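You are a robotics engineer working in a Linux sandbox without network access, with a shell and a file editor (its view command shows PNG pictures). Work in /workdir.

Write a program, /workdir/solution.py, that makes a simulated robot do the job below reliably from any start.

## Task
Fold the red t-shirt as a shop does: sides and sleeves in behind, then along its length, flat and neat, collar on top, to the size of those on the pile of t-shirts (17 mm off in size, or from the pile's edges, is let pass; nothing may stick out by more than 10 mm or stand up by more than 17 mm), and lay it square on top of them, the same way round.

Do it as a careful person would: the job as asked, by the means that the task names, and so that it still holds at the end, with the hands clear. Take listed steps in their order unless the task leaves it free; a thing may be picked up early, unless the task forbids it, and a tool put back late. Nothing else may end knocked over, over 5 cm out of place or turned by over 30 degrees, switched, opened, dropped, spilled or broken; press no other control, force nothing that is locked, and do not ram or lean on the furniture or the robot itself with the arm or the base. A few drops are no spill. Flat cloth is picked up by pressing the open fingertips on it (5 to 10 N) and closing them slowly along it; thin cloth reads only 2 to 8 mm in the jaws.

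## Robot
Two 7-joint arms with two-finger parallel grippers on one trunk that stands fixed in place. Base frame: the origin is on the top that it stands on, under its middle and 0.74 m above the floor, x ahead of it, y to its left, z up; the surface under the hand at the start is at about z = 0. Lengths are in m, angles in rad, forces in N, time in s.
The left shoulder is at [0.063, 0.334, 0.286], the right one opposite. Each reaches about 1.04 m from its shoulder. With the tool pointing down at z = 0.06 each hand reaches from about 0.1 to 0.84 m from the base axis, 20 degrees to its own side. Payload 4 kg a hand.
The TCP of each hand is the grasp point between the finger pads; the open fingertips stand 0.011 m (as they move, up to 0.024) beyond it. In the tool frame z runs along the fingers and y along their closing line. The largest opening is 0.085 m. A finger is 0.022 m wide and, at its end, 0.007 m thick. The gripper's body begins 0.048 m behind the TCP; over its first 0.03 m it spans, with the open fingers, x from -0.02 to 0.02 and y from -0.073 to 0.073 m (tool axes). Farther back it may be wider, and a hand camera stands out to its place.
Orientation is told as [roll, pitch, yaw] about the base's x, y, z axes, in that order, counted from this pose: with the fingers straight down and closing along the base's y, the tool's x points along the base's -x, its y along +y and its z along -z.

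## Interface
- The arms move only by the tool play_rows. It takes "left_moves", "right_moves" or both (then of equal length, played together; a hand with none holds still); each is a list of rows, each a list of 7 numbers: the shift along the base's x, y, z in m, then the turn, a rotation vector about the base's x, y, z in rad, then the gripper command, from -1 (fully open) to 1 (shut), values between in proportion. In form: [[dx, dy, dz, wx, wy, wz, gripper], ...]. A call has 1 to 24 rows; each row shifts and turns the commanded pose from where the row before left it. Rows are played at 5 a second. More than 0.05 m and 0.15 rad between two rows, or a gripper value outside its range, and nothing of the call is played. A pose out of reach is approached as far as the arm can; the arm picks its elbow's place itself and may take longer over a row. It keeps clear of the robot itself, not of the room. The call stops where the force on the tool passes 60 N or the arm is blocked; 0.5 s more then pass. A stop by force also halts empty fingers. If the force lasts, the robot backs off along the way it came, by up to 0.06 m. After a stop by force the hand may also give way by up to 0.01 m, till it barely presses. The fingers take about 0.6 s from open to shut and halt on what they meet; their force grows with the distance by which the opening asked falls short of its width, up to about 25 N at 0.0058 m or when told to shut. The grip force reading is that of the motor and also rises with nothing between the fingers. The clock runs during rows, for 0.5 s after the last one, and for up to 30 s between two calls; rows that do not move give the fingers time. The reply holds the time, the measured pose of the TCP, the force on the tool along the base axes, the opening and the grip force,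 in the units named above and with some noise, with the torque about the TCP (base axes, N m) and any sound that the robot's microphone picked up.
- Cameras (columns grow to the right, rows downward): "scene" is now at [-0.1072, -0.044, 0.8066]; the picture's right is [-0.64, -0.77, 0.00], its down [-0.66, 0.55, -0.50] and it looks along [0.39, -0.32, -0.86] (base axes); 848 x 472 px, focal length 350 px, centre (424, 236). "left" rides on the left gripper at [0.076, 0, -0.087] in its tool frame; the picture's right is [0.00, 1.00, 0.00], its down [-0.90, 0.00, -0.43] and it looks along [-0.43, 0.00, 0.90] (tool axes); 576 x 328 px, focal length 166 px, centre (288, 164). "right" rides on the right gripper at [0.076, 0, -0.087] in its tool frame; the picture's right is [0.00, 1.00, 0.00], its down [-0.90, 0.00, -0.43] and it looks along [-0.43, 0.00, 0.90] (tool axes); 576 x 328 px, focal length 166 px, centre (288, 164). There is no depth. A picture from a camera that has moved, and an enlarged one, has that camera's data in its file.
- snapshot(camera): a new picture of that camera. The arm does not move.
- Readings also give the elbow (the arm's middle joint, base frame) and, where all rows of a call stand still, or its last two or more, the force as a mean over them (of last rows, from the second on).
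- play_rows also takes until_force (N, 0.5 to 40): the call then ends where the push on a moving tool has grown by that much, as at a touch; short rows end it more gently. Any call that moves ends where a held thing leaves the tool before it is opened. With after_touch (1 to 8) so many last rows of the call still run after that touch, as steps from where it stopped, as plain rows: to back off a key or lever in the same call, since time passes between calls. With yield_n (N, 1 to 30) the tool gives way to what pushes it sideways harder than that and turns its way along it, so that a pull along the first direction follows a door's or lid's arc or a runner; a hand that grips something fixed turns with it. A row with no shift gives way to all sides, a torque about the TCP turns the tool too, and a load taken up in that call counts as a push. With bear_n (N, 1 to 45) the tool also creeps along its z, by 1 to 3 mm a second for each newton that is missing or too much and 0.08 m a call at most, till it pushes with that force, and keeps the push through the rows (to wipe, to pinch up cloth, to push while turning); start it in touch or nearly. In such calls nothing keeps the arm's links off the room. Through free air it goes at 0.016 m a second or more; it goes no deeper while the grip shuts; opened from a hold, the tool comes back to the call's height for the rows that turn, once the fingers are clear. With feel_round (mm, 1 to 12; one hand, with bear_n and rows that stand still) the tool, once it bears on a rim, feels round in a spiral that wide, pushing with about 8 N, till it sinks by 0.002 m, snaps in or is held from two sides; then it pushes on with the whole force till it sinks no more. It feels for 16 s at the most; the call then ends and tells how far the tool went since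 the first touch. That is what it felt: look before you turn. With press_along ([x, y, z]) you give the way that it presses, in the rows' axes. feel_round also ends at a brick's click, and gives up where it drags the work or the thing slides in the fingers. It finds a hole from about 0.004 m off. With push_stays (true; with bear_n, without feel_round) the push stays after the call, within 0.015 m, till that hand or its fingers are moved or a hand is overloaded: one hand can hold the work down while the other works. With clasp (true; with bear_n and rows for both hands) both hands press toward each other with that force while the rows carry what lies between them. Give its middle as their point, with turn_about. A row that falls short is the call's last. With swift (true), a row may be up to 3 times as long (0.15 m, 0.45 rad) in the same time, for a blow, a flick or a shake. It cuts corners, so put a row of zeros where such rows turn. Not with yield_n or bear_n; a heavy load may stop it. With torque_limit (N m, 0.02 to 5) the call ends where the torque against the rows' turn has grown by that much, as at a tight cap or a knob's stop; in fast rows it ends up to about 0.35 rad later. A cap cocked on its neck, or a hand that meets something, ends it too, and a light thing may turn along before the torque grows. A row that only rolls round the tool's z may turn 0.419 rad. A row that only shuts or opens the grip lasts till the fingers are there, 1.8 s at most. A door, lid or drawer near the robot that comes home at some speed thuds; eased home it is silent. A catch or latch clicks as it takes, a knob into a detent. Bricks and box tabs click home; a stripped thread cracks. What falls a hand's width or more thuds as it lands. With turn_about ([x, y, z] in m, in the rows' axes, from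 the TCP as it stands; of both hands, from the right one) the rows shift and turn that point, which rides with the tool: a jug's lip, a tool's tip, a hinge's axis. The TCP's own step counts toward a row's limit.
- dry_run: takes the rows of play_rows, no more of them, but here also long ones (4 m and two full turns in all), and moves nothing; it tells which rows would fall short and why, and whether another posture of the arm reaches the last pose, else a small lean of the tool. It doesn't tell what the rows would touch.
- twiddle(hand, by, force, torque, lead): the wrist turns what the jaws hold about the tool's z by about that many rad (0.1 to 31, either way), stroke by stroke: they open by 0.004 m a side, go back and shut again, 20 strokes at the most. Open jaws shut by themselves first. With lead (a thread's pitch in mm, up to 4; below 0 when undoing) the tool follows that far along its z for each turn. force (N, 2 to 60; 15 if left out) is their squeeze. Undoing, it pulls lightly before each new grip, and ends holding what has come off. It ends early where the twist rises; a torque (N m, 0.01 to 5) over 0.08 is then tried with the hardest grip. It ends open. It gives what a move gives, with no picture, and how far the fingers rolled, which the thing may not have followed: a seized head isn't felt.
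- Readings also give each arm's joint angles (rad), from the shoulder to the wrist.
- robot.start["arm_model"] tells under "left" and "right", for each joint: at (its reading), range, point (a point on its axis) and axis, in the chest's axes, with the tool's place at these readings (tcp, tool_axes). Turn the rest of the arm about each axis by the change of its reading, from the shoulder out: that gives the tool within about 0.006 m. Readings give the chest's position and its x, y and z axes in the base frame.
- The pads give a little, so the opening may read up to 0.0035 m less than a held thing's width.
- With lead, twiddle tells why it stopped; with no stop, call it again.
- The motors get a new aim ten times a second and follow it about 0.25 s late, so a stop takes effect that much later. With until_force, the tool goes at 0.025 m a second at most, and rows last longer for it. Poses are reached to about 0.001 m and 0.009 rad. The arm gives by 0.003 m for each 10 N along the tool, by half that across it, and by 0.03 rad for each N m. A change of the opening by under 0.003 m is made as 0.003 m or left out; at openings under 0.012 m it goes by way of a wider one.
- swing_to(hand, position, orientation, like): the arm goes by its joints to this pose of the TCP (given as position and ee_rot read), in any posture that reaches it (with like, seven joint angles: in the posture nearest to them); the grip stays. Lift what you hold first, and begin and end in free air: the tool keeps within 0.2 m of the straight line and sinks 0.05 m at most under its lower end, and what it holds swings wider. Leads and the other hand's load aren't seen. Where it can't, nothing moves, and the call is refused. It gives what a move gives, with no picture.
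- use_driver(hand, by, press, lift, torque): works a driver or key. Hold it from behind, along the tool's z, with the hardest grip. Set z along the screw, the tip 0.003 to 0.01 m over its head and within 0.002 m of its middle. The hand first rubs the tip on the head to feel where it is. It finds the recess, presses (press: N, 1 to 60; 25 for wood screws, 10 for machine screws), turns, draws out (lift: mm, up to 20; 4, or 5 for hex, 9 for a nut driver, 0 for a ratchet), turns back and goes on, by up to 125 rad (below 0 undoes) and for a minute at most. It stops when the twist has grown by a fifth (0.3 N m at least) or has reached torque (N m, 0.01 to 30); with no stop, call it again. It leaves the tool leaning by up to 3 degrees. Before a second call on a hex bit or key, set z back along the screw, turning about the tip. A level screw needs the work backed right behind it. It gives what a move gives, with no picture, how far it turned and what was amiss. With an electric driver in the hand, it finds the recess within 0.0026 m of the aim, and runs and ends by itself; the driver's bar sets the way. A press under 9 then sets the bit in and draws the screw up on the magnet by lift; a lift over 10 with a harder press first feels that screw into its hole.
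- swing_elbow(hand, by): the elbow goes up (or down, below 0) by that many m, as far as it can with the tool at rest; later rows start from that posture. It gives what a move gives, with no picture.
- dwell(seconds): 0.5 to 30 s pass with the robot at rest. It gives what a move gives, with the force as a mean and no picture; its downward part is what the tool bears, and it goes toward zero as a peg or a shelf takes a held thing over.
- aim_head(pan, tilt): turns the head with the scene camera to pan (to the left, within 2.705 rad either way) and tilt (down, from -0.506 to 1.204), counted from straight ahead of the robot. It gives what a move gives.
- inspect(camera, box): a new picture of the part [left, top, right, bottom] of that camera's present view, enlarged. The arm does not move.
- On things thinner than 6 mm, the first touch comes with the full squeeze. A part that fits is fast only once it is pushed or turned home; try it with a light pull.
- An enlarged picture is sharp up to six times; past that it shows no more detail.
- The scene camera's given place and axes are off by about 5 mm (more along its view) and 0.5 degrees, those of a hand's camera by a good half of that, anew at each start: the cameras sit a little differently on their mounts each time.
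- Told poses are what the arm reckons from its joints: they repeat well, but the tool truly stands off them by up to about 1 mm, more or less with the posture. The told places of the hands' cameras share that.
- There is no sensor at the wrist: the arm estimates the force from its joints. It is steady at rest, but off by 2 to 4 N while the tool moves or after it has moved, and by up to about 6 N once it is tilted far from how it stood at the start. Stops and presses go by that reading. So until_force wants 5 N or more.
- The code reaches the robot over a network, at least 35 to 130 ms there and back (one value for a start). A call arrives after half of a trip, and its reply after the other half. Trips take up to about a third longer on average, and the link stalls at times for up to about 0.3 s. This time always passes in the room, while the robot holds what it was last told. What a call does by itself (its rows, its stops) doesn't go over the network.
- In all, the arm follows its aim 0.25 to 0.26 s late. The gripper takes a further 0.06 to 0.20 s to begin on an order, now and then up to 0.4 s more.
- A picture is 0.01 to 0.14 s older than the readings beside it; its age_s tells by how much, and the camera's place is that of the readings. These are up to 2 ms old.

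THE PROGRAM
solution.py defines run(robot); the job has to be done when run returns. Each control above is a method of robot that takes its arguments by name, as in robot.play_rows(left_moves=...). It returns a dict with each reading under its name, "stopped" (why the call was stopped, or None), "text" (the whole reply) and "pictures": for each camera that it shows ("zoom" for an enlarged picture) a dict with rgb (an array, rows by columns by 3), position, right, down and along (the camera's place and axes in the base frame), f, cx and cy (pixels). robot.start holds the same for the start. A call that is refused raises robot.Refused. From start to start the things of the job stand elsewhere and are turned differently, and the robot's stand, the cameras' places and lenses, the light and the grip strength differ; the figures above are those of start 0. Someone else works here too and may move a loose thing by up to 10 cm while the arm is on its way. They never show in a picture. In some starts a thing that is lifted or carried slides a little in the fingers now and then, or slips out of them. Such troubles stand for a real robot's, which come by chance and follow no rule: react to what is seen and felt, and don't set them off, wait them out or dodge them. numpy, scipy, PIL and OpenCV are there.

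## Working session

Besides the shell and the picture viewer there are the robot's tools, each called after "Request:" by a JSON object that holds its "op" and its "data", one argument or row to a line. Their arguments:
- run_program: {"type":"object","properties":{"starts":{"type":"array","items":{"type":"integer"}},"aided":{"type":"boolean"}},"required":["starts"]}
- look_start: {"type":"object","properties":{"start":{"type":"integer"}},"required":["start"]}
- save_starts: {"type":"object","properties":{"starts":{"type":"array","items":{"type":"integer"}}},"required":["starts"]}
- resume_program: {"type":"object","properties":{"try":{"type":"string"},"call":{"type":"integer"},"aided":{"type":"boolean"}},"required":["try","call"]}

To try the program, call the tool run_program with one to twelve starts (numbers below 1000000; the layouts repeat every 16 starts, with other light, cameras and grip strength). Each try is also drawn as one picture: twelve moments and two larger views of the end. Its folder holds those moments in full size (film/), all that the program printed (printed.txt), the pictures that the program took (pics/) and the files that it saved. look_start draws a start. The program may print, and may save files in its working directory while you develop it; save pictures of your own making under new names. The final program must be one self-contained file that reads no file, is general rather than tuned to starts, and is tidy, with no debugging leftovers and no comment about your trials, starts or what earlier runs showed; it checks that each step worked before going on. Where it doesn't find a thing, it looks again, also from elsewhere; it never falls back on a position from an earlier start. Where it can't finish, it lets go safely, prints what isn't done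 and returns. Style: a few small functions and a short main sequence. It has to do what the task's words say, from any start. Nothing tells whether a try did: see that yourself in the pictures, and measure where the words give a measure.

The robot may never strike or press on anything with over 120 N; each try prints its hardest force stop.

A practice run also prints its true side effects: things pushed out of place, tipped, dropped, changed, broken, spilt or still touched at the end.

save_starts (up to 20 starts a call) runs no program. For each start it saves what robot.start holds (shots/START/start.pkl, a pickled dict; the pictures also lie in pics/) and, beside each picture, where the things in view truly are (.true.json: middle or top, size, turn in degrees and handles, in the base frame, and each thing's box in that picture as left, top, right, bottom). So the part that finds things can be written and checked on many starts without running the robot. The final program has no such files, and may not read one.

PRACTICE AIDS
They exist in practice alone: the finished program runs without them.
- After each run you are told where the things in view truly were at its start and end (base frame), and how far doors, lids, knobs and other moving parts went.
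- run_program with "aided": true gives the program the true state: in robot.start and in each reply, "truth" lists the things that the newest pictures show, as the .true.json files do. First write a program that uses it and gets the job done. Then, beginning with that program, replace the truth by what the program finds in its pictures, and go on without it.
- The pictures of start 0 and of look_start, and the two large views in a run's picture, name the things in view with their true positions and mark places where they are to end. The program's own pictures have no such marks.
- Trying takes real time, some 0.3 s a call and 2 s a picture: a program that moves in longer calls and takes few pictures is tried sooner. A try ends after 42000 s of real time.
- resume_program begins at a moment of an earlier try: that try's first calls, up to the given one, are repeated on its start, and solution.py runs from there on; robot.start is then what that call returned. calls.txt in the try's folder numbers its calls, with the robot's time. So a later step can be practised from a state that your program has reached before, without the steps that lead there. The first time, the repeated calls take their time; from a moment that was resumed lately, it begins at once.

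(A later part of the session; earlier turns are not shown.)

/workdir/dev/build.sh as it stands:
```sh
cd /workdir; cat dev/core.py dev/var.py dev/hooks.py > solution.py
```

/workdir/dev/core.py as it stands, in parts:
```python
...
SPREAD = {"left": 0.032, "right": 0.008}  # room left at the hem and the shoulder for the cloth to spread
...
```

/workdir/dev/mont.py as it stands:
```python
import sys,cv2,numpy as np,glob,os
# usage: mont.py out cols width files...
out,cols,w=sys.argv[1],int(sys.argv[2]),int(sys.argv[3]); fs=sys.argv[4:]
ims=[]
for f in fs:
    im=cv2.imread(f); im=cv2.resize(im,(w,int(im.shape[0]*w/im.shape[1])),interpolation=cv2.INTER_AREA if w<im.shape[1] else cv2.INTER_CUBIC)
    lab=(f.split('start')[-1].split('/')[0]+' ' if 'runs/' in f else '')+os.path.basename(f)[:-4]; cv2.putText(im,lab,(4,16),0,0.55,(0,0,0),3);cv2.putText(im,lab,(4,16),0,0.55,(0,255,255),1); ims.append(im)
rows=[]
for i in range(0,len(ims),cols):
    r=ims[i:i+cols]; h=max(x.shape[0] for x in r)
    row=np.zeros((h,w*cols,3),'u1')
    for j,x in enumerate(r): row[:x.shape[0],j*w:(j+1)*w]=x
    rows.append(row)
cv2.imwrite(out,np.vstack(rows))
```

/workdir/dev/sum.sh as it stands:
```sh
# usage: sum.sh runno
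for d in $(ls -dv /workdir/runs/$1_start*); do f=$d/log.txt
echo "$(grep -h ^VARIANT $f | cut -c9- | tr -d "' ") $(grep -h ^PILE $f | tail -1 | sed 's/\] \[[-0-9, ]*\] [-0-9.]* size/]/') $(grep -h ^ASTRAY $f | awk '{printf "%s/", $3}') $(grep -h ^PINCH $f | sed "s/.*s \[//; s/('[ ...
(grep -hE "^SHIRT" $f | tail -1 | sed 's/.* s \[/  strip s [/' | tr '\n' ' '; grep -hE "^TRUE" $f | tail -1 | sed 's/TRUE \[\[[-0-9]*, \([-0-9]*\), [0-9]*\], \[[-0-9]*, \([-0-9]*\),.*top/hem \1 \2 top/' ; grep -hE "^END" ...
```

Request:
{"op": "run_program", "data": {
  "starts": [24,72,8,280,5,13],
  "aided": true
}}

```text
start 24: the program ran to its end; ended at 65 s after 120 calls; force stops 0; side effects: none; picture: runs/026_start24/film.png
truly, at the start (base frame, m): red t-shirt middle [0.355, -0.166, 0.002], its own corners (two of the hem, then the upper outer ends) [[0.64, -0.148, 0.002], [0.429, 0.11, 0.002], [0.107, -0.043, 0.003], [0.426, -0.433, 0.003]], the middle of its top edge [0.198, -0.294, 0.002], 100% lying open
truly, at the end (base frame, m): red t-shirt middle [0.355, -0.166, 0.002], its own corners (two of the hem, then the upper outer ends) [[0.64, -0.148, 0.002], [0.429, 0.11, 0.002], [0.107, -0.043, 0.003], [0.426, -0.433, 0.003]], the middle of its top edge [0.198, -0.294, 0.002], 100% lying open; folded blue t-shirt middle [0.179, 0.203, 0.031], turned 140.0 degrees; folded green t-shirt middle [0.176, 0.189, 0.01], turned 138.0 degrees
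ok

start 72: the program ran to its end; ended at 64 s after 120 calls; force stops 0; side effects: none; picture: runs/026_start72/film.png
truly, at the start (base frame, m): red t-shirt middle [0.355, -0.166, 0.002], its own corners (two of the hem, then the upper outer ends) [[0.64, -0.149, 0.002], [0.429, 0.109, 0.002], [0.107, -0.043, 0.003], [0.426, -0.433, 0.003]], the middle of its top edge [0.198, -0.294, 0.002], 100% lying open
truly, at the end (base frame, m): red t-shirt middle [0.355, -0.166, 0.002], its own corners (two of the hem, then the upper outer ends) [[0.64, -0.149, 0.002], [0.429, 0.109, 0.002], [0.107, -0.043, 0.003], [0.426, -0.433, 0.003]], the middle of its top edge [0.198, -0.294, 0.002], 100% lying open; folded blue t-shirt middle [0.179, 0.203, 0.031], turned 140.0 degrees; folded green t-shirt middle [0.176, 0.189, 0.01], turned 138.0 degrees
ok

start 8: the program ran to its end; ended at 57 s after 119 calls; force stops 0; side effects: none; picture: runs/026_start8/film.png
truly, at the start (base frame, m): red t-shirt middle [0.355, -0.166, 0.002], its own corners (two of the hem, then the upper outer ends) [[0.64, -0.148, 0.002], [0.429, 0.11, 0.002], [0.107, -0.043, 0.003], [0.426, -0.433, 0.003]], the middle of its top edge [0.198, -0.294, 0.002], 100% lying open; white wash basket middle [0.495, -0.679, 0.033], turned 135.0 degrees; folded blue t-shirt middle [0.179, 0.203, 0.031], turned 140.0 degrees; folded green t-shirt middle [0.176, 0.189, 0.01], turned 138.0 degrees
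truly, at the end (base frame, m): red t-shirt middle [0.355, -0.166, 0.002], its own corners (two of the hem, then the upper outer ends) [[0.64, -0.148, 0.002], [0.429, 0.11, 0.002], [0.107, -0.043, 0.003], [0.426, -0.433, 0.003]], the middle of its top edge [0.198, -0.294, 0.002], 100% lying open; folded blue t-shirt middle [0.179, 0.203, 0.031], turned 140.0 degrees; folded green t-shirt middle [0.176, 0.189, 0.01], turned 138.0 degrees
ok

start 280: the program ran to its end; ended at 52 s after 119 calls; force stops 0; side effects: none; picture: runs/026_start280/film.png
truly, at the start (base frame, m): red t-shirt middle [0.355, -0.166, 0.002], its own corners (two of the hem, then the upper outer ends) [[0.64, -0.148, 0.002], [0.429, 0.11, 0.002], [0.107, -0.043, 0.003], [0.426, -0.433, 0.003]], the middle of its top edge [0.198, -0.294, 0.002], 100% lying open; white wash basket middle [0.495, -0.679, 0.033], turned 135.0 degrees
truly, at the end (base frame, m): red t-shirt middle [0.355, -0.166, 0.002], its own corners (two of the hem, then the upper outer ends) [[0.64, -0.148, 0.002], [0.429, 0.11, 0.002], [0.107, -0.043, 0.003], [0.426, -0.433, 0.003]], the middle of its top edge [0.198, -0.294, 0.002], 100% lying open; folded blue t-shirt middle [0.179, 0.203, 0.031], turned 140.0 degrees; folded green t-shirt middle [0.176, 0.189, 0.01], turned 138.0 degrees
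ok

start 5: the program ran to its end; ended at 47 s after 29 calls; force stops 0; side effects: none; picture: runs/026_start5/film.png
truly, at the start (base frame, m): red t-shirt middle [0.404, -0.284, 0.002], its own corners (two of the hem, then the upper outer ends) [[0.606, -0.485, 0.002], [0.659, -0.156, 0.002], [0.331, -0.017, 0.003], [0.251, -0.515, 0.003]], the middle of its top edge [0.204, -0.252, 0.002], 100% lying open; folded blue t-shirt middle [0.491, 0.138, 0.031], turned 109.0 degrees; folded green t-shirt middle [0.482, 0.128, 0.01], turned 107.0 degrees; white wash basket middle [0.12, -0.73, 0.033], turned 90.0 degrees
truly, at the end (base frame, m): red t-shirt middle [0.404, -0.284, 0.002], its own corners (two of the hem, then the upper outer ends) [[0.606, -0.485, 0.002], [0.659, -0.156, 0.002], [0.331, -0.017, 0.003], [0.251, -0.515, 0.003]], the middle of its top edge [0.204, -0.252, 0.002], 100% lying open; folded blue t-shirt middle [0.491, 0.138, 0.031], turned 109.0 degrees; folded green t-shirt middle [0.482, 0.128, 0.01], turned 107.0 degrees; label feeder middle [0.439, 0.63, 0.038], turned 90.0 degrees; green tea box middle [0.54, 0.754, 0.022], turned 93.0 degrees
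ok

start 13: the program ran to its end; ended at 50 s after 33 calls; force stops 0; side effects: none; picture: runs/026_start13/film.png
truly, at the start (base frame, m): red t-shirt middle [0.348, -0.299, 0.002], its own corners (two of the hem, then the upper outer ends) [[0.589, -0.451, 0.002], [0.568, -0.119, 0.002], [0.218, -0.055, 0.003], [0.249, -0.558, 0.003]], the middle of its top edge [0.145, -0.312, 0.002], 100% lying open; folded blue t-shirt middle [0.344, 0.191, 0.031], turned 91.0 degrees; folded green t-shirt middle [0.334, 0.187, 0.01], turned 89.0 degrees
truly, at the end (base frame, m): red t-shirt middle [0.348, -0.299, 0.002], its own corners (two of the hem, then the upper outer ends) [[0.589, -0.451, 0.002], [0.568, -0.119, 0.002], [0.218, -0.055, 0.003], [0.249, -0.558, 0.003]], the middle of its top edge [0.145, -0.312, 0.002], 100% lying open; folded blue t-shirt middle [0.344, 0.191, 0.031], turned 91.0 degrees; folded green t-shirt middle [0.334, 0.187, 0.01], turned 89.0 degrees; label feeder middle [0.389, 0.63, 0.038], turned 90.0 degrees; succulent middle [-0.035, 0.21, 0.053], turned -70.0 degrees; fudge box middle [0.325, 0.754, 0.016], turned 86.0 degrees
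ok
```

```bash
cd /workdir && for d in runs/026_start*; do echo $d; grep -E "MOUNT|LEAN|NOTE|swing_to|^     !|^PILE" $d/log.txt | cut -c1-220; done; grep -E "dry" runs/026_start24/log.txt | sed -n 1,30p | cut -c1-150
```

```text
runs/026_start13
MOUNT [[([0, 0], 949), ([2, 3], 955), ([-1, 7], 905)], [([0, 0], 742), ([2, 8], 748), ([-2, 11], 785), ([-3, 8], 789)]] ([-0.3, 0.6, -0.8, -3.9, 3.6, -3.9], np.float64(36.5))
PILE [[3, -1], 1.1] [347, 190] 92.1 size [182, 222, 37]
PILE [[3, 0], 1.1] [347, 191] 92.1 size [182, 222, 37]
LEAN 0.00
LEAN 0.16
LEAN 0.00
LEAN 0.00
runs/026_start24
     ! right hand out of reach, approached as far as the arm can: row 15 (row 15: joint 6, 7 at its end (1 is at the shoulder); short by 0.009 m and 0.087 rad)
#4 [   12s t=8.2] swing_to reach<picture_from_above  
#5 [   27s t=21.7] swing_to reach<picture_from_above  
MOUNT [[([0, 0], 874), ([-4, -7], 879), ([-5, -6], 907)], [([0, 0], 772), ([-4, -7], 778), ([-6, -4], 773), ([-4, 2], 779)]] ([1.1, -2.8, -3.0, 3.0, 2.6, -0.4], np.float64(35.4))
PILE [[0, 1], 0.9] [178, 204] 140.9 size [181, 222, 35]
PILE [[0, 0], 0.8] [179, 203] 140.8 size [181, 222, 35]
LEAN 0.51
NOTE tuck out of reach -0.06
NOTE tuck out of reach 0
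NOTE tuck out of reach 0.06
runs/026_start280
MOUNT [[([0, 0], 922), ([-1, 1], 918), ([-2, -1], 939)], [([0, 0], 800), ([-1, 0], 769), ([-3, 3], 790), ([0, 1], 814)]] ([1.6, 0.7, 0.8, 1.4, -0.0, 0.0], np.float64(36.3))
PILE [[3, 1], 0.4] [180, 205] 140.4 size [181, 220, 36]
PILE [[-1, 1], 0.7] [178, 203] 140.7 size [181, 220, 36]
LEAN 0.51
NOTE tuck out of reach -0.06
NOTE tuck out of reach 0
NOTE tuck out of reach 0.06
runs/026_start5
MOUNT [[([0, 0], 988), ([-1, 1], 1006), ([-2, 5], 997)], [([0, 0], 770), ([1, 3], 754), ([1, 11], 771), ([1, 9], 772)]] ([0.3, -0.1, -1.7, -1.7, 2.1, -2.1], np.float64(33.1))
PILE [[0, -2], 0.7] [491, 136] 109.7 size [180, 218, 33]
PILE [[-1, -2], 0.8] [491, 136] 109.8 size [180, 218, 33]
LEAN 0.00
LEAN 0.00
LEAN 0.00
LEAN 0.00
runs/026_start72
     ! right hand out of reach, approached as far as the arm can: row 15 (row 15: joint 6, 7 at its end (1 is at the shoulder); short by 0.007 m and 0.07 rad)
#4 [   11s t=8.0] swing_to reach<picture_from_above  
#5 [   28s t=21.6] swing_to reach<picture_from_above  
MOUNT [[([0, 0], 969), ([1, -1], 1008), ([6, -6], 995)], [([0, 0], 797), ([2, -1], 792), ([4, -1], 816), ([4, -2], 815)]] ([0.0, 0.1, 3.6, 2.3, -2.8, 2.9], np.float64(39.8))
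PILE [[2, 0], 0.8] [180, 205] 140.8 size [180, 218, 40]
PILE [[1, 0], 0.7] [180, 204] 140.7 size [180, 218, 40]
LEAN 0.51
NOTE tuck out of reach -0.06
NOTE tuck out of reach 0
NOTE tuck out of reach 0.06
runs/026_start8
MOUNT [[([0, 0], 910), ([1, 0], 916), ([2, 2], 928)], [([0, 0], 774), ([2, -1], 770), ([1, 5], 779), ([0, 3], 781)]] ([-0.4, 0.8, -0.9, 1.3, -1.6, 2.3], np.float64(35.3))
PILE [[1, 0], 0.8] [180, 204] 140.8 size [183, 222, 35]
PILE [[1, 0], 0.6] [180, 204] 140.6 size [182, 222, 35]
LEAN 0.51
NOTE tuck out of reach -0.06
NOTE tuck out of reach 0
NOTE tuck out of reach 0.06
   dry left hand would fall short: row 7, 8, 9, 10 (row 7: the arm would meet the robot's body; short by 0.022 m and 0.0 rad; no clear po
   dry left hand would fall short: row 7, 8, 9, 10 (row 7: the arm would meet the robot's body; short by 0.03 m and 0.0 rad; no clear pos
   dry left hand would fall short: row 7, 8, 9, 10 (row 7: the arm would meet the robot's body; short by 0.022 m and 0.0 rad; no clear po
   dry left hand would fall short: row 7, 8, 9, 10 (row 7: the arm would meet the robot's body; short by 0.032 m and 0.0 rad; no clear po
   dry left hand would fall short: row 7, 8, 9, 10 (row 7: the arm would meet the robot's body; short by 0.011 m and 0.0 rad; no clear po
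   dry left hand would fall short: row 7, 8, 9, 10 (row 7: the arm would meet the robot's body; short by 0.032 m and 0.0 rad; no clear po
   dry left hand would fall short: row 7, 8, 9, 10 (row 7: the arm would meet the robot's body; short by 0.011 m and 0.0 rad; no clear po
   dry left hand would fall short: row 7, 8, 9, 10 (row 7: the arm would meet the robot's body; short by 0.039 m and 0.0 rad; no clear po
   dry left hand would fall short: row 8, 9, 10 (row 8: the arm would meet the robot's body; short by 0.074 m and 0.0 rad; no clear postu
   dry left hand would fall short: row 5, 7, 8, 9, 10 (row 5: the arm would meet the robot's body; short by 0.01 m and 0.0 rad; no clear 
   dry left hand would fall short: row 8, 9, 10 (row 8: the arm would meet the robot's body; short by 0.06 m and 0.0 rad; no clear postur
   dry left hand would fall short: row 5, 6, 7, 8, 9, 10 (row 5: the arm would meet the robot's body; short by 0.008 m and 0.0 rad; no cl
   dry left hand would fall short: row 8, 9, 10 (row 8: the arm would meet the robot's body; short by 0.049 m and 0.0 rad; no clear postu
   dry left hand would fall short: row 5, 6, 7, 8, 9, 10 (row 5: the arm would meet the robot's body; short by 0.011 m and 0.0 rad; no cl
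   dry left hand would fall short: row 8, 9, 10 (row 8: the arm would meet the robot's body; short by 0.049 m and 0.0 rad; another postur
   dry left hand would fall short: row 7, 8, 9, 10 (row 7: the arm would meet the robot's body; short by 0.014 m and 0.0 rad; no clear po
   dry left hand would fall short: row 8, 9, 10 (row 8: the arm would meet the robot's body; short by 0.023 m and 0.0 rad; another postur
   dry left hand would fall short: row 7, 8, 9, 10 (row 7: joint 4 at its end (1 is at the shoulder); short by 0.018 m and 0.0 rad; no cl
   dry every row is in reach
   dry left hand would fall short: row 1, 2, 3 (row 1: the arm would meet the robot's body; short by 0.144 m and 0.0 rad; no clear postur
   dry left hand would fall short: row 1, 2, 3 (row 1: the arm would meet the robot's body; short by 0.147 m and 0.017 rad; no clear post
   dry left hand would fall short: row 1, 2, 3 (row 1: the arm would meet the robot's body; short by 0.141 m and 0.017 rad; no clear post
   dry left hand would fall short: row 1, 2, 3 (row 1: the arm would meet the robot's body; short by 0.151 m and 0.035 rad; no clear post
   dry left hand would fall short: row 1, 2, 3 (row 1: the arm would meet the robot's body; short by 0.136 m and 0.052 rad; no clear post
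   dry left hand would fall short: row 1, 2, 3 (row 1: the arm would meet the robot's body; short by 0.154 m and 0.07 rad; no clear postu
   dry left hand would fall short: row 1, 2, 3 (row 1: the arm would meet the robot's body; short by 0.131 m and 0.07 rad; no clear postu
   dry left hand would fall short: row 1, 2, 3 (row 1: the arm would meet the robot's body; short by 0.157 m and 0.105 rad; no clear post
   dry left hand would fall short: row 1, 2, 3 (row 1: the arm would meet the robot's body; short by 0.128 m and 0.087 rad; no clear post
   dry left hand would fall short: row 1, 2, 3 (row 1: the arm would meet the robot's body; short by 0.158 m and 0.122 rad; no clear post
   dry left hand would fall short: row 1, 2, 3 (row 1: the arm would meet the robot's body; short by 0.124 m and 0.105 rad; no clear post
```

```bash
cd /workdir && cat > dev/var.py <<'EOF'
def VAR(k): return {301:dict(tuck=1),303:dict(tuck=1),305:dict(tuck=1),306:dict(SPREAD=(.04,.008)),307:dict(SPREAD=(.04,.008)),328:dict(SPREAD=(.04,.01))}.get(k,{})
EOF
bash dev/build.sh && python dev/mock.py 5 2>&1 | tail -3
```

```text
Not done: the shirt is folded on the pile, but a side sticks out
5 done t=163
```

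Request:
{"op": "run_program", "data": {
  "starts": [300,301,302,303,304,305,306,307,309,312,328,344],
  "aided": true
}}

```text
start 300: the program ran to its end; ended at 167 s after 103 calls; force stops 0; side effects: none; picture: runs/027_start300/film.png
truly, at the start (base frame, m): red t-shirt middle [0.35, -0.293, 0.002], its own corners (two of the hem, then the upper outer ends) [[0.592, -0.444, 0.002], [0.57, -0.112, 0.002], [0.219, -0.049, 0.003], [0.252, -0.553, 0.003]], the middle of its top edge [0.147, -0.307, 0.002], 100% lying open; folded blue t-shirt middle [0.31, 0.196, 0.031], turned 115.0 degrees; folded green t-shirt middle [0.303, 0.19, 0.01], turned 113.0 degrees
truly, at the end (base frame, m): red t-shirt middle [0.32, 0.199, 0.055], its own corners (two of the hem, then the upper outer ends) [[0.244, 0.132, 0.049], [0.228, 0.162, 0.046], [0.288, 0.13, 0.056], [0.269, 0.213, 0.055]], the middle of its top edge [0.223, 0.155, 0.043], 25% lying open; label feeder middle [0.389, 0.63, 0.038], turned 90.0 degrees; fudge box middle [0.325, 0.754, 0.016], turned 86.0 degrees; folded blue t-shirt middle [0.31, 0.196, 0.031], turned 115.0 degrees; folded green t-shirt middle [0.303, 0.19, 0.01], turned 113.0 degrees
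Done: the shirt lies folded on the pile

start 301: the program ran to its end; ended at 167 s after 83 calls; force stops 0; side effects: none; picture: runs/027_start301/film.png
truly, at the start (base frame, m): red t-shirt middle [0.348, -0.299, 0.002], its own corners (two of the hem, then the upper outer ends) [[0.589, -0.451, 0.002], [0.568, -0.119, 0.002], [0.218, -0.055, 0.003], [0.249, -0.558, 0.003]], the middle of its top edge [0.145, -0.312, 0.002], 100% lying open; white wash basket middle [0.07, -0.73, 0.033], turned 90.0 degrees; folded blue t-shirt middle [0.344, 0.191, 0.031], turned 91.0 degrees; folded green t-shirt middle [0.334, 0.186, 0.01], turned 89.0 degrees
truly, at the end (base frame, m): red t-shirt middle [0.355, 0.191, 0.054], its own corners (two of the hem, then the upper outer ends) [[0.268, 0.156, 0.048], [0.257, 0.201, 0.046], [0.318, 0.135, 0.056], [0.301, 0.221, 0.057]], the middle of its top edge [0.243, 0.192, 0.043], 25% lying open; label feeder middle [0.389, 0.63, 0.038], turned 90.0 degrees; folded blue t-shirt middle [0.345, 0.194, 0.031], turned 90.0 degrees; folded green t-shirt middle [0.335, 0.19, 0.01], turned 88.0 degrees
Done: the shirt lies folded on the pile

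start 302: the program ran to its end; ended at 143 s after 70 calls; force stops 0; side effects: none; picture: runs/027_start302/film.png
truly, at the start (base frame, m): red t-shirt middle [0.367, -0.315, 0.002], its own corners (two of the hem, then the upper outer ends) [[0.588, -0.495, 0.002], [0.608, -0.162, 0.002], [0.267, -0.056, 0.003], [0.237, -0.56, 0.003]], the middle of its top edge [0.164, -0.303, 0.002], 100% lying open; folded blue t-shirt middle [0.317, 0.189, 0.031], turned 65.0 degrees; folded green t-shirt middle [0.308, 0.185, 0.01], turned 62.0 degrees
truly, at the end (base frame, m): red t-shirt middle [0.327, 0.186, 0.055], its own corners (two of the hem, then the upper outer ends) [[0.253, 0.215, 0.05], [0.245, 0.227, 0.05], [0.267, 0.144, 0.055], [0.301, 0.244, 0.06]], the middle of its top edge [0.238, 0.243, 0.046], 25% lying open; label feeder middle [0.389, 0.63, 0.038], turned 90.0 degrees; green tea box middle [0.49, 0.754, 0.022], turned 93.0 degrees; folded blue t-shirt middle [0.317, 0.189, 0.031], turned 65.0 degrees; folded green t-shirt middle [0.308, 0.185, 0.01], turned 62.0 degrees
Done: the shirt lies folded on the pile

start 303: the program ran to its end; ended at 176 s after 83 calls; force stops 0; side effects: none; picture: runs/027_start303/film.png
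truly, at the start (base frame, m): red t-shirt middle [0.362, -0.275, 0.002], its own corners (two of the hem, then the upper outer ends) [[0.566, -0.474, 0.002], [0.616, -0.145, 0.002], [0.286, -0.009, 0.003], [0.211, -0.507, 0.003]], the middle of its top edge [0.161, -0.245, 0.002], 100% lying open; folded blue t-shirt middle [0.332, 0.177, 0.031], turned 76.0 degrees; folded green t-shirt middle [0.323, 0.178, 0.01], turned 74.0 degrees
truly, at the end (base frame, m): red t-shirt middle [0.347, 0.184, 0.056], its own corners (two of the hem, then the upper outer ends) [[0.261, 0.198, 0.045], [0.25, 0.224, 0.046], [0.285, 0.152, 0.047], [0.309, 0.228, 0.062]], the middle of its top edge [0.25, 0.206, 0.043], 24% lying open; label feeder middle [0.389, 0.63, 0.038], turned 90.0 degrees; folded blue t-shirt middle [0.332, 0.177, 0.031], turned 76.0 degrees; folded green t-shirt middle [0.323, 0.178, 0.01], turned 74.0 degrees
Done: the shirt lies folded on the pile

start 304: the program ran to its end; ended at 176 s after 83 calls; force stops 0; side effects: none; picture: runs/027_start304/film.png
truly, at the start (base frame, m): red t-shirt middle [0.347, -0.293, 0.002], its own corners (two of the hem, then the upper outer ends) [[0.567, -0.474, 0.002], [0.589, -0.142, 0.002], [0.249, -0.033, 0.003], [0.216, -0.537, 0.003]], the middle of its top edge [0.144, -0.279, 0.002], 100% lying open; folded blue t-shirt middle [0.461, 0.163, 0.031], turned 63.0 degrees; folded green t-shirt middle [0.452, 0.159, 0.01], turned 61.0 degrees
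truly, at the end (base frame, m): red t-shirt middle [0.471, 0.16, 0.055], its own corners (two of the hem, then the upper outer ends) [[0.393, 0.192, 0.045], [0.386, 0.201, 0.05], [0.397, 0.143, 0.054], [0.461, 0.218, 0.058]], the middle of its top edge [0.382, 0.215, 0.044], 25% lying open; label feeder middle [0.389, 0.63, 0.038], turned 90.0 degrees; green tea box middle [0.49, 0.754, 0.022], turned 93.0 degrees; folded blue t-shirt middle [0.461, 0.163, 0.031], turned 63.0 degrees; folded green t-shirt middle [0.452, 0.159, 0.01], turned 61.0 degrees
Done: the shirt lies folded on the pile

start 305: the program ran to its end; ended at 170 s after 83 calls; force stops 0; side effects: none; picture: runs/027_start305/film.png
truly, at the start (base frame, m): red t-shirt middle [0.339, -0.294, 0.002], its own corners (two of the hem, then the upper outer ends) [[0.578, -0.449, 0.002], [0.562, -0.117, 0.002], [0.212, -0.048, 0.003], [0.238, -0.552, 0.002]], the middle of its top edge [0.136, -0.304, 0.002], 100% lying open; folded blue t-shirt middle [0.414, 0.156, 0.031], turned 83.0 degrees; folded green t-shirt middle [0.404, 0.16, 0.01], turned 80.0 degrees
truly, at the end (base frame, m): red t-shirt middle [0.428, 0.157, 0.054], its own corners (two of the hem, then the upper outer ends) [[0.337, 0.147, 0.051], [0.345, 0.195, 0.049], [0.367, 0.122, 0.051], [0.38, 0.209, 0.059]], the middle of its top edge [0.312, 0.165, 0.043], 27% lying open; label feeder middle [0.389, 0.63, 0.038], turned 90.0 degrees; folded blue t-shirt middle [0.414, 0.156, 0.031], turned 83.0 degrees; folded green t-shirt middle [0.404, 0.16, 0.01], turned 80.0 degrees
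Done: the shirt lies folded on the pile

start 306: the program ran to its end; ended at 127 s after 62 calls; force stops 0; side effects: none; picture: runs/027_start306/film.png
truly, at the start (base frame, m): red t-shirt middle [0.345, -0.289, 0.002], its own corners (two of the hem, then the upper outer ends) [[0.589, -0.435, 0.002], [0.562, -0.103, 0.002], [0.21, -0.047, 0.003], [0.252, -0.55, 0.003]], the middle of its top edge [0.143, -0.306, 0.002], 100% lying open; folded blue t-shirt middle [0.335, 0.178, 0.031], turned 119.0 degrees; folded green t-shirt middle [0.329, 0.174, 0.01], turned 117.0 degrees
truly, at the end (base frame, m): red t-shirt middle [0.348, 0.185, 0.053], its own corners (two of the hem, then the upper outer ends) [[0.279, 0.141, 0.048], [0.263, 0.148, 0.046], [0.327, 0.11, 0.055], [0.282, 0.199, 0.056]], the middle of its top edge [0.257, 0.129, 0.043], 27% lying open; folded blue t-shirt middle [0.335, 0.178, 0.031], turned 119.0 degrees; folded green t-shirt middle [0.329, 0.174, 0.01], turned 117.0 degrees; succulent middle [-0.035, 0.21, 0.053], turned -70.0 degrees; label feeder middle [0.389, 0.63, 0.038], turned 90.0 degrees
Not done: a move was stopped: stopped in row 4 (left hand): the held thing left the tool; the commanded pose is now the measured one

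start 307: the program ran to its end; ended at 169 s after 83 calls; force stops 0; side effects: none; picture: runs/027_start307/film.png
truly, at the start (base frame, m): red t-shirt middle [0.351, -0.307, 0.002], its own corners (two of the hem, then the upper outer ends) [[0.569, -0.49, 0.002], [0.594, -0.158, 0.002], [0.256, -0.046, 0.003], [0.217, -0.549, 0.003]], the middle of its top edge [0.149, -0.291, 0.002], 100% lying open; folded blue t-shirt middle [0.486, 0.166, 0.031], turned 99.0 degrees; folded green t-shirt middle [0.475, 0.155, 0.01], turned 96.0 degrees
truly, at the end (base frame, m): red t-shirt middle [0.491, 0.167, 0.054], its own corners (two of the hem, then the upper outer ends) [[0.413, 0.147, 0.044], [0.403, 0.152, 0.052], [0.44, 0.106, 0.054], [0.438, 0.202, 0.056]], the middle of its top edge [0.39, 0.145, 0.043], 25% lying open; label feeder middle [0.389, 0.63, 0.038], turned 90.0 degrees; green tea box middle [0.49, 0.754, 0.022], turned 93.0 degrees; folded blue t-shirt middle [0.486, 0.166, 0.031], turned 99.0 degrees; folded green t-shirt middle [0.475, 0.155, 0.01], turned 96.0 degrees
Done: the shirt lies folded on the pile

start 309: the program ran to its end; ended at 149 s after 70 calls; force stops 0; side effects: none; picture: runs/027_start309/film.png
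truly, at the start (base frame, m): red t-shirt middle [0.404, -0.284, 0.002], its own corners (two of the hem, then the upper outer ends) [[0.606, -0.485, 0.002], [0.659, -0.156, 0.002], [0.331, -0.017, 0.003], [0.251, -0.515, 0.003]], the middle of its top edge [0.204, -0.252, 0.002], 100% lying open; folded blue t-shirt middle [0.491, 0.138, 0.031], turned 109.0 degrees; folded green t-shirt middle [0.482, 0.128, 0.01], turned 107.0 degrees
truly, at the end (base frame, m): red t-shirt middle [0.496, 0.14, 0.054], its own corners (two of the hem, then the upper outer ends) [[0.424, 0.079, 0.047], [0.395, 0.123, 0.046], [0.473, 0.075, 0.054], [0.432, 0.167, 0.064]], the middle of its top edge [0.396, 0.111, 0.047], 26% lying open; label feeder middle [0.439, 0.63, 0.038], turned 90.0 degrees; folded blue t-shirt middle [0.491, 0.138, 0.031], turned 109.0 degrees; green tea box middle [0.54, 0.754, 0.022], turned 93.0 degrees; lavender soap middle [0.457, 0.754, 0.013], turned 87.0 degrees; folded green t-shirt middle [0.482, 0.128, 0.01], turned 107.0 degrees
Done: the shirt lies folded on the pile

start 312: the program ran to its end; ended at 171 s after 174 calls; force stops 0; side effects: none; picture: runs/027_start312/film.png
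truly, at the start (base frame, m): red t-shirt middle [0.355, -0.166, 0.002], its own corners (two of the hem, then the upper outer ends) [[0.64, -0.149, 0.002], [0.429, 0.109, 0.002], [0.107, -0.043, 0.003], [0.426, -0.433, 0.003]], the middle of its top edge [0.198, -0.294, 0.002], 100% lying open; white wash basket middle [0.495, -0.679, 0.033], turned 135.0 degrees
truly, at the end (base frame, m): red t-shirt middle [0.182, 0.21, 0.055], its own corners (two of the hem, then the upper outer ends) [[0.135, 0.14, 0.044], [0.1, 0.171, 0.046], [0.198, 0.143, 0.05], [0.111, 0.196, 0.059]], the middle of its top edge [0.125, 0.131, 0.045], 25% lying open
Not done: the shirt is folded on the pile, but a side sticks out

start 328: the program ran to its end; ended at 140 s after 108 calls; force stops 0; side effects: none; picture: runs/027_start328/film.png
truly, at the start (base frame, m): red t-shirt middle [0.355, -0.166, 0.002], its own corners (two of the hem, then the upper outer ends) [[0.64, -0.148, 0.002], [0.429, 0.11, 0.002], [0.107, -0.043, 0.003], [0.426, -0.433, 0.003]], the middle of its top edge [0.198, -0.294, 0.002], 100% lying open; white wash basket middle [0.495, -0.679, 0.033], turned 135.0 degrees
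truly, at the end (base frame, m): red t-shirt middle [0.184, 0.211, 0.055], its own corners (two of the hem, then the upper outer ends) [[0.133, 0.144, 0.052], [0.105, 0.152, 0.046], [0.186, 0.155, 0.05], [0.142, 0.191, 0.055]], the middle of its top edge [0.115, 0.126, 0.043], 24% lying open
Done: the shirt lies folded on the pile

start 344: the program ran to its end; ended at 155 s after 143 calls; force stops 0; side effects: none; picture: runs/027_start344/film.png
truly, at the start (base frame, m): red t-shirt middle [0.355, -0.166, 0.002], its own corners (two of the hem, then the upper outer ends) [[0.64, -0.149, 0.002], [0.429, 0.109, 0.002], [0.107, -0.043, 0.003], [0.426, -0.433, 0.003]], the middle of its top edge [0.198, -0.294, 0.002], 100% lying open; white wash basket middle [0.495, -0.679, 0.033], turned 135.0 degrees
truly, at the end (base frame, m): red t-shirt middle [0.18, 0.214, 0.057], its own corners (two of the hem, then the upper outer ends) [[0.132, 0.14, 0.046], [0.099, 0.153, 0.046], [0.178, 0.169, 0.051], [0.119, 0.194, 0.064]], the middle of its top edge [0.115, 0.128, 0.043], 25% lying open
Done: the shirt lies folded on the pile
```

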